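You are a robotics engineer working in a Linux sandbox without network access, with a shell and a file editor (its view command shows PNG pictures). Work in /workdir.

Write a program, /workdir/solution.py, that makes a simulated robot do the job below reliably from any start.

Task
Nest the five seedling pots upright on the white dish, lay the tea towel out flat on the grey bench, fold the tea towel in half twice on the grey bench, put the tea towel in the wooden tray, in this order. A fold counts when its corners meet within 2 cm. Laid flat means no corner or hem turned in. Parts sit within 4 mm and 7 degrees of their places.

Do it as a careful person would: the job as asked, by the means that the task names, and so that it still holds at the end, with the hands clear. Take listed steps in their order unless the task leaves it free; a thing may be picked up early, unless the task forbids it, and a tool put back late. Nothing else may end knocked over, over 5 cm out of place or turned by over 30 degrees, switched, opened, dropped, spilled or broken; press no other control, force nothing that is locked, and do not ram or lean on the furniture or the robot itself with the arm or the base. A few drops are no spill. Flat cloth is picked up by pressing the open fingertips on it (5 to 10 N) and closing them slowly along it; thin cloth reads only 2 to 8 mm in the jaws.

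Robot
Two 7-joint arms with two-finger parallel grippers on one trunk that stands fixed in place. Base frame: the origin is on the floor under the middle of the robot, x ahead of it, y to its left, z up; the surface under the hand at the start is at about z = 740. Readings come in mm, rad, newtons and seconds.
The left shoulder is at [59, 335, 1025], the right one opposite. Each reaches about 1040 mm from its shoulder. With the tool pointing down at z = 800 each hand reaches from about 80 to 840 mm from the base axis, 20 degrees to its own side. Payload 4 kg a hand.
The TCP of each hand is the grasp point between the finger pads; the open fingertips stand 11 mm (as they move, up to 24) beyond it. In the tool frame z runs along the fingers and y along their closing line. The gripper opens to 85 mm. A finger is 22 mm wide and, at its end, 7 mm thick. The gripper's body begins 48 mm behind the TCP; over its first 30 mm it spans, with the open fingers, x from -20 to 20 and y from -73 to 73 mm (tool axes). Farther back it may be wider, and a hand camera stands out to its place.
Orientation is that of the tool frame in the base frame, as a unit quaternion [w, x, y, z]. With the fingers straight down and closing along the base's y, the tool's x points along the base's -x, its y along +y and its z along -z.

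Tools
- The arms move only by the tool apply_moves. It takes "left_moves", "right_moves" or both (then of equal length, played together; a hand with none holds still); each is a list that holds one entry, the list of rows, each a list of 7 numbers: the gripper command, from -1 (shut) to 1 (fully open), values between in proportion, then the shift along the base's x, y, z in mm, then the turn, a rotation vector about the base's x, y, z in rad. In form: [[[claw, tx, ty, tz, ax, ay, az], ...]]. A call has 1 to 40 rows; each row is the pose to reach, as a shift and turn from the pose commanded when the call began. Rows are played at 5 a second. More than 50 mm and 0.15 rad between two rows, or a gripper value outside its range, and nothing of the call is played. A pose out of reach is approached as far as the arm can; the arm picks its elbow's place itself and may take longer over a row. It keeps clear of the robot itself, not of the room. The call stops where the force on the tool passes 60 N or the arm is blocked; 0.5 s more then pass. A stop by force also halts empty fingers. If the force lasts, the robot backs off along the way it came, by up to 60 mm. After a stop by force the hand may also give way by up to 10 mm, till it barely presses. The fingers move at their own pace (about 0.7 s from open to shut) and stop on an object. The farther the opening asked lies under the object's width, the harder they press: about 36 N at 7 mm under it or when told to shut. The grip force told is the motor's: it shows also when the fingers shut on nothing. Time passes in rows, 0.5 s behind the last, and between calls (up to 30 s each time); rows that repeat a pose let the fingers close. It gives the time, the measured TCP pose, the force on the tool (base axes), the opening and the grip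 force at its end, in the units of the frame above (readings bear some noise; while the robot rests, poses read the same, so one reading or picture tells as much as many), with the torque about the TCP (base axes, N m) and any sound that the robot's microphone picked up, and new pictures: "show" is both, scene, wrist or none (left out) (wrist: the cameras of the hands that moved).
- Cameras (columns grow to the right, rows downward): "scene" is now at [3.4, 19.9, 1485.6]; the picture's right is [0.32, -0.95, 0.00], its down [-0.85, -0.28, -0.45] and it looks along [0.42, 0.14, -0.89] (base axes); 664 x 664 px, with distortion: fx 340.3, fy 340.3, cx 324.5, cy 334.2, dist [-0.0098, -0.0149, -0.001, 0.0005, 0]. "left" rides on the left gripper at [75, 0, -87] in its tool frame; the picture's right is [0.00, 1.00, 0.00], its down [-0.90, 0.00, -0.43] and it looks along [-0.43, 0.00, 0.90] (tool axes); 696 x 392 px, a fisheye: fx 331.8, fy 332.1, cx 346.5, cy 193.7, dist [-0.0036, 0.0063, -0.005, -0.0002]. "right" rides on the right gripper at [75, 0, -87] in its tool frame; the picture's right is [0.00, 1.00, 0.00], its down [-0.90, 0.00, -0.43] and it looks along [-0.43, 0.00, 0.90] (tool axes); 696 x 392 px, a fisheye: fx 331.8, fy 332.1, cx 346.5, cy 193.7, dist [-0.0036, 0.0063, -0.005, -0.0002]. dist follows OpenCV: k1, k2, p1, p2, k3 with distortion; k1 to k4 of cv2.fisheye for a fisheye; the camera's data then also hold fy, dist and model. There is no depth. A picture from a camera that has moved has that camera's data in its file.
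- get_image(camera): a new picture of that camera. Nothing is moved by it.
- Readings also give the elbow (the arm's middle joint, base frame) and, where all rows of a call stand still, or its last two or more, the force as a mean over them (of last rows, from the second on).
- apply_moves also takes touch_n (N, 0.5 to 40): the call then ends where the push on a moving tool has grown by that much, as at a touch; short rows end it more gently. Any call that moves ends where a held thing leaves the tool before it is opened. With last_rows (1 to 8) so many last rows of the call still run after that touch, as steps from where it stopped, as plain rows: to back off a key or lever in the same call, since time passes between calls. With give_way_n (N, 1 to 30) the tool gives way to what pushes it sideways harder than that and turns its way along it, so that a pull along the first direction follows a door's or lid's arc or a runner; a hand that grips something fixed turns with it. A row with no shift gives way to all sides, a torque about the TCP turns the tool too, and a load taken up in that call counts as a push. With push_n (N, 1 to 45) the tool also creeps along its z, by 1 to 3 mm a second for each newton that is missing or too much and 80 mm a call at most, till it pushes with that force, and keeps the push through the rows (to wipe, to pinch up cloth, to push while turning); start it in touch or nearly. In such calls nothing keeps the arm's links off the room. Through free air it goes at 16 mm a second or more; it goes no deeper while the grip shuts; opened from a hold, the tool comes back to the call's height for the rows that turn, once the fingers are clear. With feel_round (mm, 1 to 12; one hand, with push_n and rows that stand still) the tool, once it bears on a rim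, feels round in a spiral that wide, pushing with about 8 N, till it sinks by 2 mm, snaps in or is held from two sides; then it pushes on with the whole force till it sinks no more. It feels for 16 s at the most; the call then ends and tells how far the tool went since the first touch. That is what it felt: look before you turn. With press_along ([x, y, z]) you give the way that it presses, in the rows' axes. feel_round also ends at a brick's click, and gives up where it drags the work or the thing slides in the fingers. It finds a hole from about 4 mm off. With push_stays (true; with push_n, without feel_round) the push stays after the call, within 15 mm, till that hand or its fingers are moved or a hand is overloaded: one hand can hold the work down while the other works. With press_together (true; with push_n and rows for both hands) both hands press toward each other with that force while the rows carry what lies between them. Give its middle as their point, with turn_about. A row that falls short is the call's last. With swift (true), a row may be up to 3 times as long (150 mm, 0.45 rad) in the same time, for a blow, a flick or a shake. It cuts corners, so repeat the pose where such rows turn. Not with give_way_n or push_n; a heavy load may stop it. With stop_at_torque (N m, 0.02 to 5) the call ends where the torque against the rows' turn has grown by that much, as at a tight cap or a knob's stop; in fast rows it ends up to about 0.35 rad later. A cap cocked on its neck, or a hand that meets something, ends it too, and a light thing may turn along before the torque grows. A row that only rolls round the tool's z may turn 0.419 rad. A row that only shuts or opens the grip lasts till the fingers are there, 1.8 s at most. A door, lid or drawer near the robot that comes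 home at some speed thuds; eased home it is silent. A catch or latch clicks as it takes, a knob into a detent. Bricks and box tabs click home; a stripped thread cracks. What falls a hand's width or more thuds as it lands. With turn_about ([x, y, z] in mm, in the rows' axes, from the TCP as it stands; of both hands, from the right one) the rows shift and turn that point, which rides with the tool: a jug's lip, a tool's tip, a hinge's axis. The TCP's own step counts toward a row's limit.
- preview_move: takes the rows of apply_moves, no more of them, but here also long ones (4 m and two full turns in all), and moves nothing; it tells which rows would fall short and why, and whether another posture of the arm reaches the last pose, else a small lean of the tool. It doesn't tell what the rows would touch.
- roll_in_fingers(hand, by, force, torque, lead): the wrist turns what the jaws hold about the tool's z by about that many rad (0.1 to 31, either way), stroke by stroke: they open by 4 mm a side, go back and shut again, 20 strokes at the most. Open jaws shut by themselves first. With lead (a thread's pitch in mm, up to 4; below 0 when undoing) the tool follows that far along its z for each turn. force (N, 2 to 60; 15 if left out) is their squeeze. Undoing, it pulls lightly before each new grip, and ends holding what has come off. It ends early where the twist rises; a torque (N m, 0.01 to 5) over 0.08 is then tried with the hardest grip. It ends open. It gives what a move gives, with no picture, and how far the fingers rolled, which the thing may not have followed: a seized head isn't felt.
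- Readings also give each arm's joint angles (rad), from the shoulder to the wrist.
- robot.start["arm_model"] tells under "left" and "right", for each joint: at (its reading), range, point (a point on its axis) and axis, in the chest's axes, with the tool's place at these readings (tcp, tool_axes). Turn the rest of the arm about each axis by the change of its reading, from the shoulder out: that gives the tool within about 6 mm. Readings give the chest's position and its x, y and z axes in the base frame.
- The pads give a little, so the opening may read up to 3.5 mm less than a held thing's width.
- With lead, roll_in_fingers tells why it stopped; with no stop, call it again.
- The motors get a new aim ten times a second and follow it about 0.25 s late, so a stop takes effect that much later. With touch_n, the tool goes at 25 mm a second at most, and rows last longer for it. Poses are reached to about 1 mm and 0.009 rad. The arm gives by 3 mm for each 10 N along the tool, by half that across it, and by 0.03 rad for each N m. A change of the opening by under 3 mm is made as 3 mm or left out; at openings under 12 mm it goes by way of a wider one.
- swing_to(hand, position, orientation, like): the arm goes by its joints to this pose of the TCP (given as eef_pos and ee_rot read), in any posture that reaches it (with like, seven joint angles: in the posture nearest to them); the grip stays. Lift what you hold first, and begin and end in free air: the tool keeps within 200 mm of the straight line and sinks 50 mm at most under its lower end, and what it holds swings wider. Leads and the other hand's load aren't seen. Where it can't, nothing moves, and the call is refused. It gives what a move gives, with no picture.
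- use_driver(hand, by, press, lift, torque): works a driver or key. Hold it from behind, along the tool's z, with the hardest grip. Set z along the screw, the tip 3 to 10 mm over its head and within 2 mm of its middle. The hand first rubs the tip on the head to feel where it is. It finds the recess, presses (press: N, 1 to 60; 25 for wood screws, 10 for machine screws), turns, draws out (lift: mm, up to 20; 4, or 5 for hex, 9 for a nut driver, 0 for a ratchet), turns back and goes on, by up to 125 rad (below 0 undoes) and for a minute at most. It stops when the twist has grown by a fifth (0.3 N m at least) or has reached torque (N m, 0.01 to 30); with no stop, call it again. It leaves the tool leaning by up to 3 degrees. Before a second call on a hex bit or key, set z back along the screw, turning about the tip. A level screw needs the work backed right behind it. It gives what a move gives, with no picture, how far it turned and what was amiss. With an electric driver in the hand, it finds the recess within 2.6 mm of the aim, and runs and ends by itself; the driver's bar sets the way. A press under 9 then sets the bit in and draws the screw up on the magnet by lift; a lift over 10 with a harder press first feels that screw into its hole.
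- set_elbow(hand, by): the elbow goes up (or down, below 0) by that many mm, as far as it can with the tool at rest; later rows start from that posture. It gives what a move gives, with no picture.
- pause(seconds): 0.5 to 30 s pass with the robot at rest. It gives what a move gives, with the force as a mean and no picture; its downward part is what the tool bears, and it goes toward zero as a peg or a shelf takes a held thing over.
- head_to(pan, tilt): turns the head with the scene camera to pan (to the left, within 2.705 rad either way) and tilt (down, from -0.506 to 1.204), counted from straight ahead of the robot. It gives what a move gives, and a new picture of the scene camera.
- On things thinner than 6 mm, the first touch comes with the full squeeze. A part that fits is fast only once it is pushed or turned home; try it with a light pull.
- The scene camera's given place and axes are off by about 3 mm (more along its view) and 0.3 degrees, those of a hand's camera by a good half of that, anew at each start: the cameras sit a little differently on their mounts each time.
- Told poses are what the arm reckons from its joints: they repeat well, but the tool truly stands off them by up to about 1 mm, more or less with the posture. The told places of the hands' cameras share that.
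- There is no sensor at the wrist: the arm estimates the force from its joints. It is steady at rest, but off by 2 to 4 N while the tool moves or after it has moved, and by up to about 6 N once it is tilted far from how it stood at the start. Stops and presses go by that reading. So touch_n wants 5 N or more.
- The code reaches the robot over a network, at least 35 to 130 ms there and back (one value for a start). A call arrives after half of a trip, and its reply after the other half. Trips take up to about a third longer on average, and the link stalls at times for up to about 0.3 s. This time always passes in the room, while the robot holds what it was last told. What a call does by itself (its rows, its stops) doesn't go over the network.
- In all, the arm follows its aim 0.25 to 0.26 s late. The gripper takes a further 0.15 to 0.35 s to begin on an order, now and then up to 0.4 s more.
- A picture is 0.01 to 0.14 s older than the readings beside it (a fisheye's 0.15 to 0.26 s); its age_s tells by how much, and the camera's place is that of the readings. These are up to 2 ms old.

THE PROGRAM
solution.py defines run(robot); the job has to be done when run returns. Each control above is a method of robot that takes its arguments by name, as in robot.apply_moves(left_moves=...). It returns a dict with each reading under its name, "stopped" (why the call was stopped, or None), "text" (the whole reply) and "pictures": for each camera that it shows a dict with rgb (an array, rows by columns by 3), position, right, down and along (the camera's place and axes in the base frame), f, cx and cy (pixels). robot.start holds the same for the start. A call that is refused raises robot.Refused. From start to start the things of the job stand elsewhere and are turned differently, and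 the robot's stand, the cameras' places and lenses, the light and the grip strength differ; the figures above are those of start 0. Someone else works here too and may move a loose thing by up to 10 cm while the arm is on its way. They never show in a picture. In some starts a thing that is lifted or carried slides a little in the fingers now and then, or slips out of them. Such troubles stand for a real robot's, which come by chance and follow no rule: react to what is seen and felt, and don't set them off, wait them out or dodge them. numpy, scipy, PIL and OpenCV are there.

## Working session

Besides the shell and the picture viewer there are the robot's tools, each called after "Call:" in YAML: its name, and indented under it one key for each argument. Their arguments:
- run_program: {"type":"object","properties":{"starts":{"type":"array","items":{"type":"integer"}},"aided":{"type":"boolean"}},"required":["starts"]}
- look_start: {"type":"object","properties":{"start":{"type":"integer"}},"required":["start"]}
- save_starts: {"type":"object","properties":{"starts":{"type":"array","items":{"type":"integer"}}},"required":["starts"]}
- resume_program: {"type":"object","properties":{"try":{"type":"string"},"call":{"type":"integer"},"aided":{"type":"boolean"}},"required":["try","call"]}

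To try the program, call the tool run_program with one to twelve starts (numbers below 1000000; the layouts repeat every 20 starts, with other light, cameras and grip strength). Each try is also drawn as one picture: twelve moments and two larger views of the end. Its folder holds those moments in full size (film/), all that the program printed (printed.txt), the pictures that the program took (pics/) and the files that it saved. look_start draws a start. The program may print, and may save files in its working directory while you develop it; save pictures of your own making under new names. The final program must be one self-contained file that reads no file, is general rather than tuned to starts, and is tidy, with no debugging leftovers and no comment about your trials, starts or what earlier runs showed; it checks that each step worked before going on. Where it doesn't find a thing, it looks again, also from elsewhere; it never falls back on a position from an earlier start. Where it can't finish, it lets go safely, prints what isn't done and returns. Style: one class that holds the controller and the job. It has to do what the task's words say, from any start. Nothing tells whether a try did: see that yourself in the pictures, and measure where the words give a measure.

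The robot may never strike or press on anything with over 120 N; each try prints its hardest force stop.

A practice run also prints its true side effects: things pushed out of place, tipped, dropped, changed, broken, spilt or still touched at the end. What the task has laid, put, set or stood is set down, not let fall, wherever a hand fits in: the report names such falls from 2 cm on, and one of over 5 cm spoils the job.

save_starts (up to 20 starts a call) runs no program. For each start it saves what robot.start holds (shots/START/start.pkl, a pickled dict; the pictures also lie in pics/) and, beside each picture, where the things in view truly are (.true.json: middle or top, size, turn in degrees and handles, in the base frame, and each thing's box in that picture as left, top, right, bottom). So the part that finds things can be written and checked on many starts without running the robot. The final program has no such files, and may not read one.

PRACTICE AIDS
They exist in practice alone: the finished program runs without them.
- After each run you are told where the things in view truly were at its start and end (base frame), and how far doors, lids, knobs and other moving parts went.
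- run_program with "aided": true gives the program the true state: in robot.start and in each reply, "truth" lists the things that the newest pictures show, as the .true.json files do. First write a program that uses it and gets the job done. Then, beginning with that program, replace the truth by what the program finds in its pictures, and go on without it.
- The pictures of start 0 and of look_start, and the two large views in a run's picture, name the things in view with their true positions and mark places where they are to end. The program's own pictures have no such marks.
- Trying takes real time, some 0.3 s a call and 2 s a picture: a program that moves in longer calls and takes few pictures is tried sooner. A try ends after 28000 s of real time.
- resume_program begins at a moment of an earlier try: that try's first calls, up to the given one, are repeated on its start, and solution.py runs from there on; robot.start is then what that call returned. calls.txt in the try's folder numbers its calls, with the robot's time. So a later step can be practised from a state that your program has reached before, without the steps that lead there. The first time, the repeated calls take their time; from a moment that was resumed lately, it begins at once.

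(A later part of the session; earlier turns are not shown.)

```bash
cd /workdir; cat dev/main.py
```

```text
"""Nest the seedling pots on the dish, lay the tea towel flat, fold it twice and put it in the tray.

Places and directions in a plane are complex numbers, x + iy in the base frame. A hand's pose is the
place and height of its shut fingertips, the bearing of its camera, its lean and its opening.
"""
import re
from collections import namedtuple
from contextlib import suppress

import cv2
import numpy as np
from scipy import ndimage, optimize
from scipy.spatial.transform import Rotation

HANDS = ("left", "right")
OTHER = {"left": "right", "right": "left"}
SIDE = {"left": 1, "right": -1}
INWARD = {"left": -np.pi / 2, "right": np.pi / 2}
SHOULDER = {"left": 59 + 335j, "right": 59 - 335j}
SHOULDER_Z = 1025.0
TIP = 24.0
WRIST = 334.0
REST = [-0.55, 0.4, 0.0, 1.5, 0.0, 1.3, 1.7]
BENCH = 740.0
FOOT = 540 + 0j

POT_RADIUS, POT_HEIGHT, POT_PITCH, POTS = 29.0, 56.0, 18.0, 5
POT_PARTS = (((8.5, 29.0), (-8.5, 29.0)), ((-8.5, 24.5), (-47.5, 17.0)))
LYING_TILT, LYING_COLLAR = 1.26, 30.0
DISH_RADIUS, DISH_HEIGHT, DISH_FLOOR = 37.0, 12.0, 4.0
LENGTH, WIDTH = 492.0, 340.0
FOLDED_LENGTH, FOLDED_WIDTH = 244.0, 166.0
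PERIOD, BAND = 49.2, 13.0
PEAK = 2.18
TAIL = 20.0
SLACK = 60.0
SWAY = (0.17, 0.34, 0.17, 0, -0.24, 0, 0.12, 0, -0.05, 0)
HEM = {False: BAND / 2, True: PERIOD - BAND / 2}

Corner = namedtuple("Corner", "at axis white out")


class Trouble(Exception):
    """A step did not work."""


def pose(at=np.nan, z=np.nan, yaw=np.nan, lean=np.nan, gap=np.nan):
    """A way point; what is left out stays as it is."""
    return np.array([at, z, yaw, lean, gap], complex)


def heading(angle):
    return np.exp(1j * angle)


def unit(vector):
    return vector / max(abs(vector), 1e-9)


def tilt(lean):
    return Rotation.from_rotvec([lean.imag, -lean.real, 0])


def tool_frame(way):
    """The TCP and the rotation of a pose."""
    turn = tilt(way[3]) * Rotation.from_euler("xz", [np.pi, way[2].real])
    return np.array([way[0].real, way[0].imag, way[1].real]) - turn.apply([0, 0, TIP]), turn


def level(z):
    """The map from places to points of a level plane."""
    return lambda at: np.stack([at.real, at.imag, np.full(np.shape(at), float(z))], -1)


def upright(foot, along):
    """The map from (length + i height) to points of an upright plane."""
    return lambda at: np.stack([foot.real + along.real * at.real, foot.imag + along.imag * at.real, at.imag], -1)


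def grid(u0, u1, v0, v1, step):
    return np.arange(u0, u1 + 0.01, step)[:, None] + 1j * np.arange(v0, v1 + 0.01, step)


def project(pic, points):
    rel = points - pic["position"]
    x, y, z = rel @ pic["right"], rel @ pic["down"], rel @ pic["along"]
    k = pic["dist"]
    if pic["model"] == "fisheye":
        r = np.hypot(x, y) + 1e-9
        t = np.arctan2(r, z)
        scale = t * np.polyval([k[3], k[2], k[1], k[0], 1], t * t) / r
        u, v = x * scale, y * scale
    else:
        a, b = x / np.maximum(z, 1e-3), y / np.maximum(z, 1e-3)
        r2 = np.minimum(a * a + b * b, 2.5)
        scale = np.polyval([k[4], k[1], k[0], 1], r2)
        u = a * scale + 2 * k[2] * a * b + k[3] * (r2 + 2 * a * a)
        v = b * scale + k[2] * (r2 + 2 * b * b) + 2 * k[3] * a * b
    return np.clip(pic["f"] * u + pic["cx"], -9, 9999), np.clip(pic["fy"] * v + pic["cy"], -9, 9999)


def sample(pic, layer, points):
    """A layer of the picture at a 2-D array of points; NaN where they are out of view."""
    u, v = project(pic, points)
    return cv2.remap(pic[layer], u.astype(np.float32), v.astype(np.float32), cv2.INTER_LINEAR, borderValue=np.nan)


def with_layers(pic):
    """Adds colour layers that are measured against the bench, so light and colour cast drop out."""
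    pic = dict(pic, colour=cv2.GaussianBlur(np.asarray(pic["rgb"], np.float32), (0, 0), 0.6) + 4)
    seen = sample(pic, "colour", level(BENCH)(grid(220, 900, -400, 750, 12))).reshape(-1, 3)
    seen = seen[np.all(seen > 0, axis=1)]
    if len(seen) < 50:
        seen = pic["colour"].reshape(-1, 3)
    white = np.median(seen[seen.min(1) >= np.median(seen.min(1))], 0)
    red, green, blue = np.moveaxis(pic["colour"] / white, 2, 0).astype(np.float32)
    dark = np.maximum(red, blue) < 0.22
    pic["light"] = np.log((red + green + blue) / 3)
    pic["red"] = np.log(red / green)
    pic["yellow"] = np.log(green / blue)
    pic["blue"] = np.where(dark, np.nan, np.clip((1 - red / blue) / 0.55, 0, 1)).astype(np.float32)
    return pic


def descend(cost, start, step):
    simplex = start + np.vstack([np.zeros(len(start)), step * np.eye(len(start))])
    return optimize.minimize(cost, start, method="Nelder-Mead", options=dict(initial_simplex=simplex, xatol=0.2))


def camera_place(pic):
    return complex(*pic["position"][:2])


def fit_rim(pic, layer, guess, z, radius, spread):
    """Fits a circle to where a layer falls off, on the side away from the camera.

    Gives its centre, the height at which it has the known radius, and the share of it that fits.
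    """
    centre, size = guess, radius
    for reach in (8, 4):
        rays = unit(centre - camera_place(pic)) * heading(np.linspace(-spread, spread, 60))
        steps = size + np.arange(-reach, reach, 0.25)
        values = sample(pic, layer, level(z)(centre + rays[:, None] * steps))
        if layer == "red":
            values = np.minimum(values, 0.55)
        fall = -ndimage.gaussian_filter1d(np.nan_to_num(values, nan=9), 3, axis=1, order=1)
        edge = centre + rays * steps[fall.argmax(1)]
        fit = optimize.least_squares(lambda p: abs(edge - p[0] - 1j * p[1]) - p[2],
                                     [centre.real, centre.imag, size], loss="cauchy", f_scale=0.5)
        centre, size = complex(*fit.x[:2]), fit.x[2]
    scale = radius / size
    good = (abs(fit.fun) < 1.0) & (fall.max(1) > 0.003)
    return (camera_place(pic) + (centre - camera_place(pic)) * scale,
            pic["position"][2] + (z - pic["position"][2]) * scale, good.mean())


def ring(inner, outer, step):
    half = step * np.ceil(outer / step)
    r = abs(grid(-half, half, -half, half, step))
    mask = ((r >= inner) & (r <= outer)).astype(np.float32)
    return mask / mask.sum()


def find_pots(pic, z):
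    """Places of the pot rims that show at a height."""
    cells = grid(170, 900, -450, 900, 2.0)
    clay = (sample(pic, "red", level(z)(cells)) > 0.45).astype(np.float32)
    inside = cv2.filter2D(clay, -1, ring(0, POT_RADIUS - 2, 2.0))
    score = inside - 0.6 * cv2.filter2D(clay, -1, ring(POT_RADIUS + 1, POT_RADIUS + 7, 2.0))
    pots = []
    while score.max() > 0.55:
        pots.append(cells.flat[score.argmax()])
        score[abs(cells - pots[-1]) < 1.8 * POT_RADIUS] = 0
    return pots


def fit_lying_pot(pic, guess):
    """The middle of a lying pot's collar, the bearing of its mouth, and the share of its outline that fits."""
    clay, circle = pic["red"] > 0.25, heading(np.arange(20) * np.pi / 10)
    parts = [np.vstack([level(z)(radius * circle) for z, radius in part]) for part in POT_PARTS]

    def misfit(p):
        drawn = np.zeros(clay.shape, np.uint8)
        for part in parts:
            points = tilt(-LYING_TILT * heading(p[2] / 30)).apply(part) + [p[0], p[1], BENCH + LYING_COLLAR]
            cv2.fillConvexPoly(drawn, cv2.convexHull(np.c_[project(pic, points)].round().astype(np.int32)), 1)
        return -clay[drawn > 0].sum() / max(drawn.sum(), 1)

    starts = [np.array([at.real, at.imag, 30 * angle]) for angle in np.arange(8) * np.pi / 4
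              for at in [guess + 12 * heading(angle)]]
    fit = min((descend(misfit, start, 8) for start in starts), key=lambda fit: fit.fun)
    return complex(*fit.x[:2]), fit.x[2] / 30, -fit.fun


def find_edge(pic, around):
    """How far ahead the bench begins."""
    cells = around.imag * 1j + grid(130, 260, -150, 150, 1.0)
    light = np.nan_to_num(sample(pic, "light", level(BENCH)(cells)))
    return np.median(cells.real[ndimage.gaussian_filter1d(light, 2, axis=0, order=1).argmax(0), 0])


def find_tray(pic):
    """The tray's middle, its long axis, its length and its width, or None."""
    cells = grid(190, 900, -550, 750, 2.0)
    red, yellow = (sample(pic, layer, level(BENCH + 28)(cells)) for layer in ("red", "yellow"))
    wood = ndimage.binary_opening((red > 0.17) & (red < 0.5) & (yellow > 0.3) & (yellow < 1.0), np.ones((4, 4)))
    labels, _ = ndimage.label(wood)
    for k in np.argsort(-np.bincount(labels.ravel())[1:])[:3]:
        spots = cells[labels == k + 1]
        centre, size, angle = cv2.minAreaRect(np.c_[spots.real, spots.imag].astype(np.float32))
        if 200 < min(size) < 275 and 280 < max(size) < 350:
            axis = heading(np.radians(angle)) * (1 if size[0] > size[1] else 1j)
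            return complex(*centre), axis * np.sign(axis.real), max(size), min(size)
    return None


def find_dish(pic, around, reach):
    """The best match for a colourless disc that is lighter than its surround all the way round."""
    cells = around + grid(-reach - 45, reach + 45, -reach - 45, reach + 45, 1.5)
    points = level(BENCH + DISH_HEIGHT)(cells)
    light = sample(pic, "light", points)
    plain = (abs(sample(pic, "red", points)) < 0.15) & (light > -0.8)
    light = cv2.GaussianBlur(np.where(plain, light, np.nan), (0, 0), 0.8)
    steps = []
    for ray in heading(np.arange(24) * np.pi / 12):
        inner, outer = (ray * r / 1.5 for r in (DISH_RADIUS - 3, DISH_RADIUS + 3))
        steps.append(np.roll(light, (-round(inner.real), -round(inner.imag)), (0, 1))
                     - np.roll(light, (-round(outer.real), -round(outer.imag)), (0, 1)))
    score = np.clip(np.nan_to_num(steps), -0.1, 0.06).mean(0) / 0.06
    score[cv2.filter2D(plain.astype(np.float32), -1, ring(0, DISH_RADIUS - 4, 1.5)) < 0.9] = 0
    score[abs(cells - around) > reach] = 0
    return cells.flat[score.argmax()], score.max()


def stripe_depth(at, count, width):
    """How far inside the stripes a place is; the first stripe runs from 0 to i * width."""
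    nearest = np.clip(np.round(at.real / PERIOD), 0, count - 1) * PERIOD
    return np.minimum(BAND / 2 - abs(at.real - nearest), abs(width) / 2 - abs(at.imag - width / 2))


def find_stripes(pic, plane, count, width, window, guess, reach, angles):
    """Fits the part of the stripe pattern inside a window.

    Gives the end of the first stripe, the direction across the stripes, and how well they fit (0 to 1).
    """
    step = 3.0
    cells = grid(*window, step)
    middle = cells.mean()
    pattern = np.clip(stripe_depth(cells, count, width) / 2, -1, 1).astype(np.float32)
    reach = step * round(reach / step)
    wide = grid(window[0] - reach, window[1] + reach, window[2] - reach, window[3] + reach, step)
    best = (-np.inf,)
    for angle in angles:
        blue = np.nan_to_num(sample(pic, "blue", plane(guess + heading(angle) * (wide - middle))))
        _, score, _, (j, i) = cv2.minMaxLoc(cv2.matchTemplate(blue, pattern, cv2.TM_CCORR))
        if score > best[0]:
            best = score, guess + heading(angle) * (wide[i, j] - cells[0, 0]), angle
    cells = grid(*window, 1.5)
    depth = stripe_depth(cells, count, width)
    pattern = np.clip(depth / 2, -1, 1)
    arm = abs(cells[0, 0] - middle)

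    def seen(p):
        return np.nan_to_num(sample(pic, "blue", plane(complex(p[0], p[1]) + heading(p[2] / arm) * (cells - middle))))

    fit = descend(lambda p: -(seen(p) * pattern).mean(), np.array([best[1].real, best[1].imag, best[2] * arm]), 3)
    blue = seen(fit.x) > 0.5
    quality = blue[depth > 2.5].mean() - blue[depth < -3].sum() / (depth > 0).sum()
    axis = heading(fit.x[2] / arm)
    return complex(*fit.x[:2]) - axis * middle, axis, quality


def sharp_rise(profile):
    """The highest rise near the middle of a profile, over and above the slope beside it."""
    smooth = ndimage.uniform_filter1d(profile, 4)
    rise = smooth[6:] - smooth[:-6]
    return (rise[6:-6] - np.maximum(np.minimum(rise[:-12], rise[12:]), 0)).max()


def white_corner(pic, tip, axis, side):
    """Whether both edges of a white corner show at a place, and whether they run on right to its tip.

    They are compared with the long edge between the first two stripes.
    """
    cells = grid(-14, 80, -14, 66, 1.0)
    points = level(BENCH + 2)(tip + axis * (cells.real + 1j * side * cells.imag))
    light, red, yellow = (sample(pic, layer, points) for layer in ("light", "red", "yellow"))
    if not (light[16:43] > np.median(light[39:43]) - 0.45).all() or yellow[16:43].max() > 0.4:
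        return False, False
    cloth = light + 2 * red + yellow
    least = np.fmax(0.01, np.array([0.3, 0.2]) * sharp_rise(cloth[69:94, :29].mean(0)))
    edges = sharp_rise(cloth[18:43, :29].mean(0)), sharp_rise(cloth[:29, 22:].mean(1))
    ends = sharp_rise(cloth[16:29, :29].mean(0)), sharp_rise(cloth[:29, 16:29].mean(1))
    return all(edges > least), sum(ends) > min(sum(edges) / 2, 0.04)


def find_corner(pic, guess, side, bearings, reach, span=60, least=0.6):
    """A corner of the towel: its place, its long edge's direction, whether its hem is white and its tip lies out."""
    window = (-51, span, *sorted((-30 * side, 70 * side)))
    end, axis, quality = find_stripes(pic, level(BENCH + 2), 2, side * WIDTH, window, guess, reach, bearings)
    if quality < least:
        raise Trouble("a corner of the towel does not show")
    white, out = map(bool, white_corner(pic, end - axis * HEM[True], axis, side))
    if not white:
        tip = level(BENCH + 2)(end + axis * grid(-3, 3, *sorted((2 * side, 11 * side)), 1.0))
        out = bool(sample(pic, "blue", tip).mean() > 0.5)
    return Corner(end - axis * HEM[white], axis, white, out)


def side_by_side(left, right, distance):
    """Whether two places lie across the bench from each other, about as far apart as they do on the flat towel."""
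    return -70 < abs(left - right) - distance < 25 and abs(np.angle((left - right) / 1j)) < 0.5


def lies_flat(far, near):
    """Whether all four tips lie out, as far apart as the towel is wide and long, with one white hem and one blue."""
    return (all(corner.out for hem in (far, near) for corner in hem.values())
            and all(abs(abs(hem["left"].at - hem["right"].at) - WIDTH) < 14 for hem in (far, near))
            and all(abs(abs(far[hand].at - near[hand].at) - LENGTH) < 12 for hand in HANDS)
            and far["left"].white == far["right"].white != near["left"].white == near["right"].white)


def stripe_reach(pic, z, start, along, out):
    """How far the stripes of any layer reach beyond a line, at the near and at the far end of the folded towel."""
    cells = grid(-10, FOLDED_LENGTH + 10, -45, 45, 1.0)
    blue = sample(pic, "blue", level(z)(start + along * cells.real + out * cells.imag)) > 0.5
    reach = np.where(ndimage.binary_opening(blue, np.ones((5, 1))), cells.imag + 0.5, -45).max(1)
    return np.array([reach[:80].max(), reach[-115:].max()])


def hanging_outline(before, after, plane, cells):
    """For each column of an upright plane, how far down the cloth has come between two pictures."""
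    points = plane(cells)
< truncated lines 334-808 >
...0)]}, hold=1)
        corner, axis, *_ = find_corner(self.look(hand), peak, -1, -PEAK + np.arange(-6, 7) * 0.08, 100, 16, 0.9)
        self.pinch({hand: (corner + axis * (TAIL - 26j), np.angle(-axis) + np.pi / 2, 0)}, 2 * TAIL + 5)

    def room(self):
        """From where to where the bench is free between tray and dish."""
        centre, axis, length, width = self.tray
        return centre.imag + abs(axis.imag) * length / 2 + abs(axis.real) * width / 2, self.dish.imag - DISH_RADIUS

    def lane(self):
        return 1j * (np.mean(self.room()) - 5)

    def hang(self):
        """Lifts the towel by two corners of a hem and draws that hem straight; gives half the hands' distance."""
        y = self.lane()
        self.carry({hand: [pose(z=self.height(hand) + 90)] for hand in HANDS}, step=30)
        self.carry_pairs([self.pair(450 + y - 20j, 125, 1030, 0.1), self.pair(540 + y, 125, 1290, 1.0)], step=35)
        wide = self.pair(540 + y, 175, 1290, 1.0)
        self.move({hand: [end] for hand, end in zip(HANDS, wide)}, step=5, touch_n=5)
        return abs(self.place("left") - self.place("right")) / 2 - 5

    def spread(self):
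        """Lays the hanging towel down toward the robot, its free hem trailing."""
        half, y = self.hang(), self.lane()
        self.carry_pairs([self.pair(730 + y, half, 1290, 1.25)], step=22, hold=3)
        way = [(720, 1225, 1.2), (615, 1168, 0.9), (450, 1030, 0.4), (310, 870, 0), (self.edge + 25, 765, 0)]
        self.carry_pairs([self.pair(x + y, half, z, lean) for x, z, lean in way], step=22)
        self.move({hand: [pose(gap=60)] for hand in HANDS})
        self.travel({hand: [pose(self.place(hand) - 10, 790), pose(z=850)] for hand in HANDS}, step=20)
        if any(map(self.twisted, HANDS)):
            self.park(*HANDS)
        self.unwind("right", -0.3)

    def slide(self, starts, middle):
        """Slides the towel under the shut fingertips, till they are side by side about a middle."""
        self.press({hand: (starts[hand], 0, 0) for hand in HANDS}, 0, push=6)
        half = abs(starts["left"] - starts["right"]) / 2 + 1
        goals = {hand: middle + 1j * SIDE[hand] * half for hand in HANDS}
        self.move({hand: [pose(at, lean=self.lean_for(hand, at, BENCH, unit(at - SHOULDER[hand])))] for hand, at in goals.items()},
                  step=10, push_n=6)
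        self.travel({hand: [pose(z=800)] for hand in HANDS}, step=20)

    def view_sides(self, x, z):
        """Pictures of the towel's two long edges, each with the place where that edge is expected."""
        places = {hand: x + self.lane() + 135j * SIDE[hand] for hand in HANDS}
        self.travel({hand: [self.rise(hand, 890), self.over(hand, at, z, INWARD[hand], 85)] for hand, at in places.items()}, hold=1)
        return {hand: (self.look(hand), at) for hand, at in places.items()}

    def smooth(self):
        """Lets the near hem fall open over the bench's edge, then draws the towel back by its far hem."""
        y = self.lane()
        self.slide({hand: self.edge + 145 + y + 105j * SIDE[hand] for hand in HANDS}, self.edge + 25 + y)
        corners = {}
        for hand, (pic, guess) in self.view_sides(self.edge + 310, 900).items():
            with suppress(Trouble):
                corners[hand] = find_corner(pic, guess, SIDE[hand], np.pi + np.arange(-6, 7) * 0.07, 120)
        if not corners:
            raise Trouble("the towel's far hem does not show")
        hem = max(HEM[corner.white] for corner in corners.values())
        starts = {hand: at + axis * (HEM[white] - hem + 18 + 62j * SIDE[hand]) for hand, (at, axis, white, _) in corners.items()}
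        if len(starts) < 2 or not side_by_side(starts["left"], starts["right"], WIDTH - 124):
            hand = max(starts, key=lambda hand: (corners[hand].out, SIDE[hand] * (starts[hand] - y).imag))
            starts[hand] += 20j * SIDE[hand]
            starts[OTHER[hand]] = starts[hand] - 175j * SIDE[hand]
            y += 40j * SIDE[hand]
        self.slide(starts, self.edge + 30 + LENGTH - 18 + y)

    def find_hems(self):
        """The corners of the far hem and of the near one."""
        views = self.view_sides(self.edge + 22 + LENGTH / 2, 960)
        return [{hand: find_corner(pic, middle + way * 220, way * SIDE[hand], np.angle(-way) + np.arange(-7, 8) * 0.06, 100)
                 for hand, (pic, middle) in views.items()} for way in (1, -1)]

    def flatten(self):
        self.take_peak("left", self.take_diagonal())
        self.withdraw("right")
        self.lift("left")
        self.take_peak("right", self.take_lowest("left"))
        self.spread()
        self.smooth()
        hems = self.find_hems()
        if not lies_flat(*hems):
            raise Trouble("the towel does not lie flat")
        return hems

    # Folding

    def fold_once(self, hems):
        """Lifts the towel by the middles of its long edges and lays it down doubled; gives the crease's middle."""
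        far, near = ({hand: corner.at for hand, corner in hem.items()} for hem in hems)
        axis = unit(sum(far.values()) - sum(near.values()))
        middle = np.mean([*far.values(), *near.values()])
        half = abs(far["left"] + near["left"] - far["right"] - near["right"]) / 4 - 22
        shy = np.clip((95 + middle.imag + half - self.dish.imag) / 130, 0, 0.3)
        self.pinch({hand: (middle + 1j * SIDE[hand] * half * axis, INWARD[hand] + np.angle(axis), 1j * axis * shy * (hand == "left"))
                    for hand in HANDS}, 50)
        low, high = self.room()
        y = 1j * min(max(230, low + WIDTH / 2 + 15), high - WIDTH / 2 - 18)
        self.carry({hand: [pose(z=BENCH + 100)] for hand in HANDS}, step=20)
        self.carry_pairs([self.pair(at, half, z, shy=shy) for at, z in ((middle, 1010), (540 + y, 1050))], step=25)
        self.carry_pairs([self.pair(540 + y, half, 1050, slope=slope, shy=shy) for slope in SWAY], step=25, hold=2)
        self.carry_pairs([self.pair(690 + y, half, 990, 0.6, shy=shy)], step=25, hold=3)
        way = [(660, 970, 0.6), (570, 952, 0.5), (470, 920, 0.3), (330, 770, 0.1), (305, 750, 0.1)]
        self.carry_pairs([self.pair(x + y, half, z, lean, shy=shy) for x, z, lean in way], step=20)
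        self.move({hand: [pose(gap=40)] for hand in HANDS})
        self.travel({hand: [pose(self.place(hand) - 10, 790), pose(z=850)] for hand in HANDS}, step=25)
        return 290 + y

    def check(self, good, complaint):
        if not good:
            raise Trouble(complaint)

    def survey_half(self, crease, white):
        """Checks the first fold; gives the places for both hands on the line midway between the long edges."""
        self.travel({hand: [self.rise(hand, 900), self.over(hand, crease + 150 + 205j * SIDE[hand], 915, INWARD[hand], 85)]
                     for hand in HANDS}, hold=1)
        reach = {}
        for hand in HANDS:
            pic, side = self.look(hand), SIDE[hand]
            edge = crease + 0.5j * side * WIDTH
            first = edge + FOLDED_LENGTH - HEM[white]
            window = (-30, 200, *sorted((-30 * side, 70 * side)))
            end, _, quality = find_stripes(pic, level(BENCH + 5), 5, side * WIDTH, window, first - 85 - 20j * side, 24,
                                           np.pi + np.arange(-3, 4) * 0.04)
            self.check(quality > 0.7 and abs((end - first).real) < 7, "the first fold is not in the middle")
            reach[hand] = stripe_reach(pic, BENCH + 4, edge, 1, 1j * side)
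        self.check(abs(reach["left"] + reach["right"] - 7).max() < 12, "the corners of the first fold do not meet")
        near, far = 0.5j * (reach["left"] - reach["right"])
        return {"left": crease + FOLDED_LENGTH - 28 + far, "right": crease + 24 + near}

    def in_line(self, middle, half, z, axis, lean=0):
        """Poses of both hands on a line that points away from the robot, the left hand farther off.

        The right hand does not lean back under the left arm.
        """
        leans = {"left": 1j * lean - 0.1, "right": 1j * max(lean, 0) + 0.1}
        return [self.reaching(hand, middle + SIDE[hand] * half * axis, z, np.angle(axis), axis * leans[hand]) for hand in HANDS]

    def enter_line(self, places, axis, gap, lean=0):
        """Brings the hands over two places, one behind the other; gives the spots at which to press."""
        self.unwind("left", -0.3)
        self.travel({"right": [self.rise("right", 900), pose(places["right"] - 220j + 20, 900, np.angle(axis), 0.1 * axis, gap)],
                     "left": [self.rise("left", 900), pose(places["left"] + 20 * axis, 900, np.angle(axis), -0.1 * axis, gap)]})
        return {hand: (at, np.angle(axis), axis * (1j * lean - 0.1 * SIDE[hand])) for hand, at in places.items()}

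    def leave_line(self, way):
        """Lifts the open hands off the cloth and takes the right one out of the left one's way."""
        states = {hand: self.state(hand) for hand in HANDS}
        self.travel({hand: [pose(at + way, 800), self.reaching(hand, at + way, 880, yaw, lean)]
                     for hand, (at, _, yaw, lean, _) in states.items()}, step=25)
        self.travel({"right": [pose(self.place("right") - 180j + 20)]})

    SCOOP = 0.07

    def fold_again(self, places):
        """Lifts the doubled towel by its middle line and lays it down beside the tray; gives its middle and axis."""
        middle, span = (places["left"] + places["right"]) / 2, places["left"] - places["right"]
        axis, half = unit(span), abs(span) / 2
        self.pinch(self.enter_line(places, axis, 80), 80, layers=2)
        lift = [self.in_line(middle + 1j * y, half, z, axis, lean) for y, z, lean in ((0, 790, 0), (10, 860, 0.45), (20, 915, 0.8))]
        centre, along, _, width = self.tray
        axis = heading(0.65 * np.angle(along))
        end = centre + 1j * along * (width / 2 + 12) + 90j * axis
        self.carry_pairs([*lift, self.in_line(end + 225j * axis, half, 902, axis, 1.0)], step=20, hold=4)
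        way = [(205, 880, 1.0), (140, 865, 1.0), (85, 842, 0.85), (20, 775, 0.55), (0, 757, 0.5)]
        self.carry_pairs([self.in_line(end + 1j * axis * y, half, z, axis, lean) for y, z, lean in way], step=16)
        self.move({hand: [pose(gap=30)] for hand in HANDS})
        self.travel({hand: [pose(self.place(hand) - 45j * axis)] for hand in HANDS}, step=12)
        self.leave_line(-5j)
        return end + 50j * axis, axis

    def survey_quarter(self, hand, middle, axis, white, z):
        """Checks the twice folded towel; gives its middle, its long axis and its width."""
        side = 1j * axis * SIDE[hand]
        self.travel({hand: [self.rise(hand, 900), self.over(hand, middle + 30 * axis - 5 * side, 950, np.angle(-side), 85, -0.25 * side)]},
                    hold=1)
        pic = self.look(hand)
        window = (-30, 225, -20, FOLDED_WIDTH + 20)
        guess = middle + axis * (FOLDED_LENGTH / 2 - HEM[white] - 97.5)
        end, back, quality = find_stripes(pic, level(z), 5, FOLDED_WIDTH, window, guess, 45, np.angle(-axis) + np.arange(-4, 5) * 0.05)
        self.check(quality > 0.65, "the towel's top layer is out of shape")
        axis = -back
        start = end + back * (FOLDED_LENGTH - HEM[white] + 0.5j * FOLDED_WIDTH)
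        left, right = (stripe_reach(pic, z - 4, start + 0.5j * way * FOLDED_WIDTH * axis, axis, 1j * way * axis) for way in (1, -1))
        self.check(abs(left + right - 2).max() < 12, "the corners of the second fold do not meet")
        near, far = start - 1j * axis * (FOLDED_WIDTH / 2 + right) + axis * np.array([30, FOLDED_LENGTH - 55])
        axis = unit(far - near)
        return near + axis * (FOLDED_LENGTH / 2 - 30), axis

    def stow(self, crease, axis):
        """Takes the folded towel by its crease and draws it over the rim into the tray.

        One finger of each hand holds the cloth down, and the other sweeps the crease up to it.
        """
        gap, push, half = 64, 14, 96
        at = crease + 1j * axis * (gap - 9)
        self.press(self.enter_line({hand: at + axis * (half * SIDE[hand] - 0.5j * gap) for hand in HANDS}, axis, gap, self.SCOOP), gap, push, 2)
        gaps = [*range(gap - 11, 8, -11), 0]
        self.move({hand: [pose(self.place(hand) + 0.5j * axis * (gap - now), gap=now) for now in gaps] for hand in HANDS}, hold=3, push_n=push)
        centre, along, *_ = self.tray
        way = [(160, 795, -0.3), (60, 795, -0.3), (10, 778, -0.2), (-25, 761, -0.05), (-45, 757, 0)]
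        self.carry_pairs([self.in_line(centre + 1j * along * y, half, z, along, lean) for y, z, lean in way], step=10, hold=2)
        self.move({hand: [pose(self.place(hand) - 0.5j * along * gap, gap=gap) for gap in (14, 24, 34, 44, 54)] for hand in HANDS}, hold=3)
        self.leave_line(0)
        self.travel({"left": [pose(self.place("left") + 250j + 30, 930)]})
        self.park("left")

    # The whole job

    def let_go(self):
        """Sets down whatever cloth is held and takes the hands clear."""
        self.now = self.robot.pause(seconds=0.5)
        holding = [hand for hand in HANDS if self.gap[hand] < 1 and self.holds(hand) and self.height(hand) > BENCH + 60]
        holder = max(holding, key=self.height, default=None)
        others = sorted(set(HANDS) - {holder}, key=lambda hand: -SIDE[hand] * self.place(hand).imag)
        with suppress(Trouble):
            self.move({hand: [pose(gap=70)] for hand in others})
        for hand in others:
            self.withdraw(hand)
        if holder:
            with suppress(Trouble):
                y, yaw = self.lane(), INWARD[holder] / 2
                self.hoist(holder, max(self.height(holder), 1400))
                self.travel({holder: [pose(FOOT + y), self.reaching(holder, 520 + y, 1150, yaw, 0.6 * heading(yaw)),
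                                      self.over(holder, 480 + y, 950, yaw), self.over(holder, 400 + y, 785, yaw)]}, step=30)
            self.withdraw(holder)

    def withdraw(self, hand):
        for _ in range(3):
            with suppress(Trouble):
                self.go(hand, pose(gap=85))
                return self.park(hand)

    def fold_and_stow(self):
        self.locate_tray()
        hems = self.flatten()
        white = hems[0]["left"].white
        folded = self.fold_again(self.survey_half(self.fold_once(hems), white))
        folded = self.survey_quarter("left", *folded, white, BENCH + 11)
        self.park(*HANDS)
        self.locate_tray()
        self.stow(*folded)
        self.survey_quarter("right", *self.tray[:2], white, BENCH + 17)

    def handle_towel(self):
        for _ in range(20):
            try:
                return self.fold_and_stow()
            except Trouble as trouble:
                print("Starting the towel again:", trouble)
                self.let_go()
        raise Trouble("the towel could not be folded")

    def work(self):
        self.park(*HANDS)
        self.nest_pots()
        self.park("left")
        self.handle_towel()
        self.park(*HANDS)


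def run(robot):
    Job(robot).work()
```

```bash
cd /workdir; sed -n 333,580p dev/main.py
```

```text
    points = plane(cells)
    old, new = (np.sqrt(np.exp(sample(pic, "light", points))) * 2 for pic in (before, after))
    plain = [(sample(pic, "red", points) < 0.2) & (sample(pic, "yellow", points) < 0.35) for pic in (before, after)]
    blue = sample(after, "blue", points) > 0.5
    change = new - old * np.nanmedian(new / old)
    sharp, busy = (np.nan_to_num(ndimage.gaussian_gradient_magnitude(layer, 1.2)) for layer in (change, old))
    sharp = (sharp > max(0.008, 3.5 * np.median(sharp)) + 0.2 * busy) & ndimage.binary_erosion(plain[1], iterations=4)
    cloth = ndimage.binary_opening(sharp | plain[1] & (abs(change) > 0.2) | blue, np.ones((2, 2)))
    labels, _ = ndimage.label(ndimage.binary_dilation(cloth, iterations=2))
    joined = np.bincount(labels.ravel(), (blue | cloth & (cells.imag > cells.imag.max() - 45)).ravel()) > 30
    return np.where(joined[labels] & cloth, cells.imag + 3, np.inf).min(1)


def lowest_tip(outlines, heights, eye, plane, cells):
    """The lowest tip of a cloth that was seen at three heights, or None; a nearer tip seems to sink faster."""
    across, last = cells.real[:, 0], outlines[-1]
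    tips = []
    for k in np.flatnonzero((last == ndimage.minimum_filter1d(last, 31)) & (last < last.min() + 40)):
        column = across[(abs(across - across[k]) < 15) & (last < last[k] + 3)].mean()
        seen = np.array([outline[abs(across - column) < 9].min() for outline in outlines])
        if np.isfinite(seen).all() and abs(seen[0] + seen[2] - 2 * seen[1]) < 7:
            depth = (heights[0] - heights[2]) / max(seen[0] - seen[2], 1)
            if 0.45 < depth < 1.6:
                tips.append(eye + depth * (plane(np.array(column + 1j * seen[2])) - eye))
    return min(tips, key=lambda tip: tip[2], default=None)


class Job:
    def __init__(self, robot):
        self.robot = robot
        self.now = robot.start
        self.yaw = {hand: np.pi for hand in HANDS}
        self.gap = {hand: 85.0 for hand in HANDS}
        self.nested = 0
        self.skew = 0

    # Moving and looking

    def state(self, hand):
        w, x, y, z = self.now[hand + "_ee_rot"]
        turn = Rotation.from_quat([x, y, z, w])
        axis = turn.apply([0, 0, 1])
        tip = np.array(self.now[hand + "_eef_pos"]) + TIP * axis
        lean = unit(complex(*axis[:2])) * np.arccos(np.clip(-axis[2], -1, 1))
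        side = complex(*(tilt(lean).inv() * turn).apply([1, 0, 0])[:2])
        self.yaw[hand] += np.angle(side / heading(self.yaw[hand]))
        return pose(complex(*tip[:2]), tip[2], self.yaw[hand], lean, self.gap[hand])

    def place(self, hand):
        return self.state(hand)[0]

    def height(self, hand):
        return self.state(hand)[1].real

    def opening(self, hand):
        return self.now[hand + "_finger_gap"]

    def move(self, ways, step=44.0, hold=0, **options):
        """Takes the hands together through their way points; False where the robot stopped early."""
        goals, legs = {hand: self.state(hand) for hand in ways}, []
        for k in range(max(map(len, ways.values()))):
            points = {hand: way[min(k, len(way) - 1)] for hand, way in ways.items()}
            goals = {hand: np.where(np.isnan(points[hand]), goals[hand], points[hand]) for hand in ways}
            legs.append(goals)
        while legs:
            rows = [{hand: self.state(hand) for hand in ways}]
            while legs and len(rows) <= 34:
                here, there = rows[-1], legs[0]
                change = [abs(there[hand] - here[hand]) for hand in ways]
                count = int(np.ceil(max(max(np.hypot(c[0], c[1]) / step, (c[2] + c[3]) / 0.14, 1) for c in change)))
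                fits = min(count, 35 - len(rows))
                rows += [{hand: here[hand] + (there[hand] - here[hand]) * (k + 1) / count for hand in ways}
                         for k in range(fits)]
                if fits == count:
                    legs.pop(0)
            if not self.play(rows + ([] if legs else rows[-1:] * hold), options):
                return False
            if legs and self.miss(rows[-1]) > 40:
                raise Trouble("a pose is out of reach")
        if not options and self.miss(goals) > 25:
            raise Trouble("a pose is out of reach")
        return True

    def play(self, rows, options):
        moves = {}
        for hand in rows[0]:
            start, facing = tool_frame(rows[0][hand])
            lines = []
            for row in rows[1:]:
                tcp, turn = tool_frame(row[hand])
                claw = np.clip(row[hand][4].real / 42.5 - 1, -1, 1)
                lines.append([float(x) for x in (claw, *(tcp - start), *(turn * facing.inv()).as_rotvec())])
            moves[hand + "_moves"] = [lines]
        try:
            self.now = self.robot.apply_moves(**moves, **options)
        except self.robot.Refused as refusal:
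            raise Trouble(f"a move was refused: {refusal}") from refusal
        for hand, last in rows[-1].items():
            self.gap[hand] = last[4].real
            self.yaw[hand] = (self.yaw[hand] + last[2].real) / 2
        stopped = self.now["stopped"] or ""
        if "left the tool" in stopped:
            rest = rows[min(int(re.search(r"\d+", stopped + "1").group()), len(rows) - 1):]
            return self.move({hand: [row[hand] for row in rest] for hand in rows[0]}, **options)
        return not stopped

    def miss(self, goals):
        return max(np.hypot(*abs(self.state(hand) - goal)[:2]) for hand, goal in goals.items())

    def go(self, hand, *way, **options):
        return self.move({hand: way}, **options)

    def travel(self, ways, **options):
        """A move that nothing should stop."""
        if not self.move(ways, **options):
            raise Trouble(self.now["stopped"])

    def look(self, camera):
        return with_layers(self.robot.get_image(camera=camera)["pictures"][camera])

    def lean_for(self, hand, at, z, toward, lean=0):
        """Adds to a lean the least in one direction with which a hand reaches a place."""
        for angle in sorted(np.arange(-10, 20) * 0.05, key=abs):
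            total = lean + angle * toward
            wrist = at - WRIST * np.sin(abs(total)) * unit(total) - SHOULDER[hand]
            if 262 < np.hypot(abs(wrist), z + WRIST * np.cos(abs(total)) - SHOULDER_Z) < 700:
                return total
        raise Trouble("a place is out of reach")

    def over(self, hand, at, z, yaw, gap=np.nan, lean=0):
        """A pose that leans as far as the reach needs, if possible so that its closing line stays level."""
        with suppress(Trouble):
            return pose(at, z, yaw, self.lean_for(hand, at, z, heading(yaw), lean), gap)
        return self.reaching(hand, at, z, yaw, lean, gap)

    def reaching(self, hand, at, z, yaw, lean, gap=np.nan):
        """A pose that leans further, in line with the arm, where the reach needs it."""
        return pose(at, z, yaw, self.lean_for(hand, at, z, unit(at - SHOULDER[hand]), lean), gap)

    def rise(self, hand, z):
        return pose(z=max(z, self.height(hand)))

    def twisted(self, hand):
        joints = self.now[hand + "_joint angles"]
        return joints[1] < -0.15 or abs(joints[2]) > 1.1 or joints[5] < 0

    def swing(self, hand, like):
        with suppress(self.robot.Refused):
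            self.now = self.robot.swing_to(hand=hand, position=self.now[hand + "_eef_pos"],
                                           orientation=self.now[hand + "_ee_rot"], like=like)

    def unwind(self, hand, twist=0.0):
        """Turns a nearly upright upper arm back about its own axis; the hand stays where it is."""
        joints = self.now[hand + "_joint angles"]
        if abs(joints[2] - twist) > 0.4:
            self.swing(hand, [float(np.angle(heading(joints[0] - joints[2] + twist))), abs(joints[1]), twist, *joints[3:]])

    def park(self, *hands):
        try:
            self.travel({hand: [self.rise(hand, 930), pose(450 + 560j * SIDE[hand], 1000, -1.2 * SIDE[hand], 0, 85)]
                         for hand in hands})
        finally:
            for hand in filter(self.twisted, hands):
                self.swing(hand, REST)

    def locate_tray(self):
        for pan, nod in ((0.1, 1.0), (-0.25, 1.1), (0.4, 0.9)):
            self.now = self.robot.head_to(pan=pan, tilt=nod)
            self.tray = find_tray(self.look("scene"))
            if self.tray:
                return
        for at in (450 - 250j, 450 + 0j):
            self.travel({"right": [self.over("right", at, 1080, INWARD["right"], 85)]}, hold=1)
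            self.tray = find_tray(self.look("right"))
            self.park("right")
            if self.tray:
                return
        raise Trouble("the tray does not show")

    # The pots

    def stack_top(self, count):
        return BENCH + DISH_FLOOR + POT_HEIGHT + POT_PITCH * (count - 1)

    def rim(self, pic, layer, guess, z, radius, spread):
        """Fits a rim in a picture of the left hand, allowing for how its camera sits."""
        centre, z, share = fit_rim(pic, layer, guess, z, radius, spread)
        return centre - self.skew * heading(self.yaw["left"]), z, share

    def overview(self, around):
        self.travel({"left": [self.rise("left", 900), self.over("left", around - 20j, 1050, -np.pi / 2, 85)]}, hold=1)
        return self.look("left")

    def locate_dish(self):
        """Finds the dish from two opposite sides, which also shows how far off the camera sits."""
        self.now = self.robot.head_to(pan=0.25, tilt=1.0)
        pots = find_pots(self.look("scene"), BENCH + POT_HEIGHT)
        around = np.mean(pots) if pots else 450 + 450j
        for shift in (80, 100 - 120j, 100 + 120j, -60):
            pic = self.overview(around + shift)
            self.dish, score = find_dish(pic, around, 300)
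            if score > 0.7:
                break
        else:
            raise Trouble("the dish does not show")
        self.edge = find_edge(pic, camera_place(pic))
        self.skew, seen = 0, []
        for yaw in (-np.pi / 2, np.pi / 2):
            self.travel({"left": [pose(self.dish - 50 * heading(yaw), 850, yaw, 0)]}, hold=2)
            pic = self.look("left")
            self.dish, _ = find_dish(pic, self.dish, 110)
            seen.append(self.rim(pic, "light", self.dish, BENCH + DISH_HEIGHT, DISH_RADIUS, 2.6)[0])
        if abs(seen[1] - seen[0]) < 12:
            self.dish, self.skew = np.mean(seen), (seen[1] - seen[0]) / 2j

    def locate_stack(self, pic):
        """Follows the dish if it has been moved, and counts the pots on it by the height of the top rim."""
        if self.nested:
            top = self.stack_top(self.nested)
            fits = [self.rim(pic, "red", pot, top, POT_RADIUS, 2.2) for pot in find_pots(pic, top) if abs(pot - self.dish) < 110]
            fits = [fit for fit in fits if fit[2] > 0.6 and fit[1] < self.height("left") - 10]
            if not fits:
                raise Trouble("the stack does not show")
            centre, z, _ = min(fits, key=lambda fit: abs(fit[0] - self.dish) + 3 * abs(fit[1] - top))
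            self.nested = int(np.clip(round((z - self.stack_top(0)) / POT_PITCH), 1, POTS))
        else:
            centre, score = find_dish(pic, self.dish, 110)
            if score < 0.6:
                raise Trouble("the dish does not show")
            centre = self.rim(pic, "light", centre, BENCH + DISH_HEIGHT, DISH_RADIUS, 2.6)[0]
        if abs(centre - self.dish) > 6:
            self.dish = centre

    def loose_pots(self, pic):
        pots = [pot for pot in find_pots(pic, BENCH + POT_HEIGHT) if abs(pot - self.dish) > 55]
        return sorted(pots, key=lambda pot: abs(pot - self.dish))

    def nest_pots(self):
        self.locate_dish()
        pots = []
        for attempt in range(4 * POTS):
            try:
                if self.nested == POTS:
                    self.travel({"left": [pose(self.dish - 55 * heading(self.yaw["left"]), self.stack_top(POTS) + 50)]}, hold=1)
                    self.locate_stack(self.look("left"))
                    if self.nested == POTS:
                        return
                if not pots:
```

```bash
cd /workdir; sed -n 580,812p dev/main.py
```

```text
                if not pots:
                    pots = self.loose_pots(self.overview(self.dish - 70 + 50j + (attempt > 0) * 110 * heading(attempt)))
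                if pots:
                    self.set_pot(self.take_pot(pots.pop(0), pots))
            except Trouble as trouble:
                print("Trying a pot again:", trouble)
                pots = []
        raise Trouble("not all pots could be nested")

    def take_pot(self, pot, others):
        others = np.array([*others, self.dish])

        def room(yaw):
            fingers = pot + heading(yaw) * np.array([11 + 48j, -11 + 48j, 11 - 48j, -11 - 48j])
            return min(abs(fingers[:, None] - others).min(), POT_RADIUS + 22) - abs(yaw)

        yaw = max(np.linspace(-np.pi / 2, np.pi / 2, 13), key=room)
        rim = BENCH + POT_HEIGHT
        clear = max(rim, self.stack_top(self.nested)) + 25
        self.travel({"left": [self.rise("left", clear), self.over("left", pot, clear, yaw, 74), pose(z=rim + 35)]}, hold=1)
        pic = self.look("left")
        near = [seen for seen in find_pots(pic, rim) if abs(seen - pot) < 25]
        if not near:
            raise Trouble("the pot has moved")
        pot, z, share = self.rim(pic, "red", near[0], rim, POT_RADIUS, 1.8)
        if share < 0.6 or abs(z - rim) > 12:
            self.stand_up(pic, near[0], others)
            raise Trouble("the pot was not upright")
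        self.travel({"left": [self.over("left", pot, rim + 8, yaw)]})
        self.go("left", pose(pot, rim - 17), step=5, touch_n=8)
        if self.height("left") < rim - 12:
            self.go("left", pose(gap=52))
        if not self.has_pot():
            self.go("left", pose(gap=74))
            raise Trouble("the pot was missed")
        return yaw

    def stand_up(self, pic, pot, others):
        """Takes a lying pot by its collar with the hand leaning, and tips it upright onto a free spot."""
        collar, mouth, share = fit_lying_pot(pic, pot)
        if share < 0.94:
            return
        clear = self.stack_top(POTS) + 40
        mouth = (mouth + 2.3) % (2 * np.pi) - 2.3

        def grip(at, z, yaw, lean, beyond):
            return pose(at + beyond * np.sin(lean) * heading(yaw), z - beyond * np.cos(lean), yaw, lean * heading(yaw))

        z, lean = BENCH + LYING_COLLAR, -0.4
        self.travel({"left": [pose(z=clear), pose(collar, clear, mouth, 0, 78), grip(collar, z, mouth, lean, -45)]})
        self.go("left", grip(collar, z, mouth, lean, 12), step=5, touch_n=10)
        self.go("left", pose(gap=52))
        if not self.has_pot():
            self.go("left", pose(gap=78))
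            return
        spots = (self.dish + grid(-230, -30, 40, 170, 10.0)).ravel()
        spots = spots[abs(spots + 300j - SHOULDER["left"]) < 680]
        spot = spots[abs(spots[:, None] - others).min(1).argmax()]
        z, yaw = BENCH + POT_HEIGHT - 8.5, -np.pi / 2
        self.travel({"left": [pose(z=clear), grip(spot, clear + 12, yaw, lean, 12),
                              grip(spot, clear, yaw, lean + LYING_TILT, 12), grip(spot, z + 15, yaw, lean + LYING_TILT, 12)]})
        self.go("left", pose(z=self.height("left") - 18), step=3, touch_n=5)
        self.go("left", pose(gap=76))
        self.travel({"left": [grip(spot, z, yaw, lean + LYING_TILT, -50), pose(z=clear)]}, step=25)

    def has_pot(self):
        return 54.5 < self.opening("left") < 62

    def set_pot(self, yaw):
        carry = max(self.stack_top(self.nested), BENCH + POT_HEIGHT) + POT_HEIGHT - 3
        self.travel({"left": [pose(z=carry), pose(self.dish - 55 * heading(yaw), carry, yaw, 0)]}, hold=1)
        self.locate_stack(self.look("left"))
        if not self.has_pot():
            raise Trouble("the pot slipped out")
        seat = self.stack_top(self.nested + 1) - 17
        self.travel({"left": [pose(self.dish, carry, yaw, 0)]})
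        self.go("left", pose(self.dish, seat - 4, yaw, 0), step=5, touch_n=5)
        self.go("left", pose(gap=72))
        self.travel({"left": [pose(z=seat + 45)]})
        self.nested += 1

    # Holding cloth

    def press(self, spots, gap, push=9.0, layers=1):
        """Presses the fingertips on the cloth; spots holds a place, a yaw and a lean for each hand."""
        touch = np.interp(gap, [0, 30, 45, 60, 85], [1.5, 1, -0.5, -3.7, -12]) + BENCH + 2.5 * layers
        self.travel({hand: [self.over(hand, at, touch + z, yaw, gap, lean) for z in (45, 5)]
                     for hand, (at, yaw, lean) in spots.items()})
        self.bear_down(spots, push)

    def bear_down(self, hands, push):
        for _ in range(4):
            self.move({hand: [pose()] for hand in hands}, hold=2, push_n=push)
            if all(self.now[hand + "_contact_force"][2] > push - 3 for hand in hands):
                return

    def pinch(self, spots, gap, push=9.0, layers=1):
        self.press(spots, gap, push, layers)
        self.move({hand: [pose(gap=0)] for hand in spots}, push_n=push)

    def holds(self, hand):
        return self.opening(hand) > 1.1

    def carry(self, ways, **options):
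        self.travel(ways, **options)
        if not all(map(self.holds, ways)):
            raise Trouble("the towel slipped out")

    def pair(self, middle, half, z, lean=0, slope=0, shy=0):
        """Poses of both hands side by side, their cameras toward each other; the left one may shy from the pots."""
        step, rise = 1j * half * np.cos(slope), half * np.sin(slope)
        return [self.reaching("left", middle + step, z + rise, INWARD["left"], lean + 1j * shy),
                self.reaching("right", middle - step, z - rise, INWARD["right"], lean)]

    def carry_pairs(self, pairs, **options):
        self.carry(dict(zip(HANDS, zip(*pairs))), **options)

    # Laying the towel flat

    def grab_heap(self, hand):
        cells = grid(self.edge, 760, -450, 700, 3.0)
        spots = cells[sample(self.look("scene"), "blue", level(BENCH + 20)(cells)) > 0.5]
        at = spots[abs(spots - spots.mean()).argmin()]
        yaw = INWARD[hand] / 2
        self.travel({hand: [self.over(hand, at, 950, yaw, 60), self.over(hand, at, 830, yaw)]})
        self.go(hand, pose(z=BENCH - 8), step=5, touch_n=5)
        self.move({hand: [pose(gap=0)]}, push_n=7)
        self.lift(hand)

    def lift(self, hand):
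        self.carry({hand: [pose(z=950), pose(z=1150, lean=0.7 * unit(self.place(hand) - SHOULDER[hand]))]}, step=35)

    def aloft(self, holder, z, bearing=1.2):
        yaw = -bearing * SIDE[holder]
        return pose(FOOT, z, yaw, 1.5 * heading(yaw))

    def hoist(self, holder, z, bearing=1.2):
        self.carry({holder: [self.aloft(holder, z, bearing)]}, step=35)
        self.unwind(holder)

    def find_tip(self, holder, facing):
        """Lowers the hanging towel in steps before the other hand's camera, till its lowest tip is located."""
        taker = OTHER[holder]
        self.travel({taker: [pose(FOOT - 170 * facing, 935, np.angle(facing), 1.58 * facing, 85)]}, hold=8)
        pic = self.look(taker)
        plane, cells = upright(FOOT, 1j * facing), grid(-180, 180, 850, 1050, 1.5)
        outlines, heights = [], []
        for z in range(1570, 1000, -40):
            self.carry({holder: [pose(FOOT, z)]}, step=20, hold=2)
            before, pic = pic, self.look(taker)
            outlines.append(hanging_outline(before, pic, plane, cells))
            heights.append(self.height(holder))
            tip = lowest_tip(outlines[-3:], heights[-3:], pic["position"], plane, cells) if len(heights) > 2 else None
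            if tip is not None and 890 < tip[2] < 1030:
                return complex(*tip[:2]), tip[2]
            if outlines[-1].min() < 865:
                break
        return None

    def take_lowest(self, holder):
        """Hangs the towel from one hand and takes its lowest corner with the other; gives the length between."""
        taker = OTHER[holder]
        for above, below in ((1.2, 1.3), (0.4, 1.5), (0.8, 1.2), (0.1, 1.4)):
            if above != 1.2:
                self.carry({holder: [pose(z=1580)]}, step=35)
            self.hoist(holder, 1610, above)
            facing = heading(-below * SIDE[taker])
            tip = self.find_tip(holder, facing)
            if tip is None:
                continue
            at, z = tip[0], tip[1] + 21
            self.travel({taker: [pose(at - 90 * facing, z), pose(at + 22 * facing, z)]}, step=30)
            self.go(taker, pose(gap=0))
            if self.holds(taker):
                top = self.height(holder)
                dip = [self.over(holder, FOOT, top, -turn * SIDE[holder]) for turn in (above, 1.2) if above != 1.2 and top < 1450]
                self.carry({holder: [*dip, self.aloft(holder, top + 20)], taker: [pose()]})
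                return np.hypot(abs(at - FOOT), top - z) + SLACK
            self.go(taker, pose(gap=85))
            self.travel({taker: [pose(at - 120 * facing)]})
        raise Trouble("the towel's lowest corner could not be taken")

    def hand_over(self, holder, length):
        """Brings the lower hand over the upper one, which lets go where the towel falls clear of the bench."""
        taker, side = OTHER[holder], 1j * SIDE[holder]
        low, high = self.height(taker), 1420
        self.carry({holder: [pose(FOOT + 100 * side, low + 0.8 * length), pose(z=high - 0.45 * length)],
                    taker: [pose(FOOT - 60 * side, low + 0.1 * length), pose(z=high)]}, step=35)
        self.go(holder, pose(gap=85))
        self.travel({holder: [pose(FOOT + 200 * side)]})
        if self.twisted(holder):
            self.park(holder)

    def take_diagonal(self):
        """Passes the towel from hand to hand till they hold opposite corners; gives the length between."""
        holder = "left"
        self.grab_heap(holder)
        for turn in range(5):
            length = self.take_lowest(holder)
            if turn and length > 558 - 12 * turn or turn == 4:
                return length
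            self.hand_over(holder, length)
            holder = OTHER[holder]

    def lay_diagonal(self, length, free):
        """Lays the towel down from two opposite corners, so that the other two stick out; one hand lets go.

        Gives the place where the corner that shares a hem with the left one is expected.
        """
        half = length / 2 - 12
        y = 1j * (min(self.dish.imag + 5, {"left": 470, "right": 360}[free]) - half)

        def both(x, z, left, right):
            return [self.reaching("left", x + y + 1j * half, z, -1.1, -1j * left),
                    self.reaching("right", x + y - 1j * half, z, np.pi / 2, 1j * right)]

        self.carry_pairs([both(540, 1130, 0.2, 0.4)], step=35, hold=2)
        self.carry_pairs([both(590, 1090, 0.2, 0.4), both(460, 1000, 0.2, 0.3), both(350, 900, 0.3, 0.2),
                          both(260, 800, 0.35, 0)], step=28)
        peak = self.place("left") + 163 - 160j
        self.go(free, pose(z=785))
        self.go(free, pose(gap=60))
        self.travel({free: [pose(self.place(free) + 50j * SIDE[free], 850), pose(z=930, gap=0)]})
        return peak

    def take_peak(self, hand, length):
        """Exchanges a hand's grip on the hanging towel for a neat one, on a corner that sticks out."""
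        peak = self.lay_diagonal(length, hand)
        self.travel({hand: [self.reaching(hand, peak - 3 - 18j, 950, 1.5 * np.pi - PEAK, 0)]}, hold=1)
        corner, axis, *_ = find_corner(self.look(hand), peak, -1, -PEAK + np.arange(-6, 7) * 0.08, 100, 16, 0.9)
        self.pinch({hand: (corner + axis * (TAIL - 26j), np.angle(-axis) + np.pi / 2, 0)}, 2 * TAIL + 5)

    def room(self):
```

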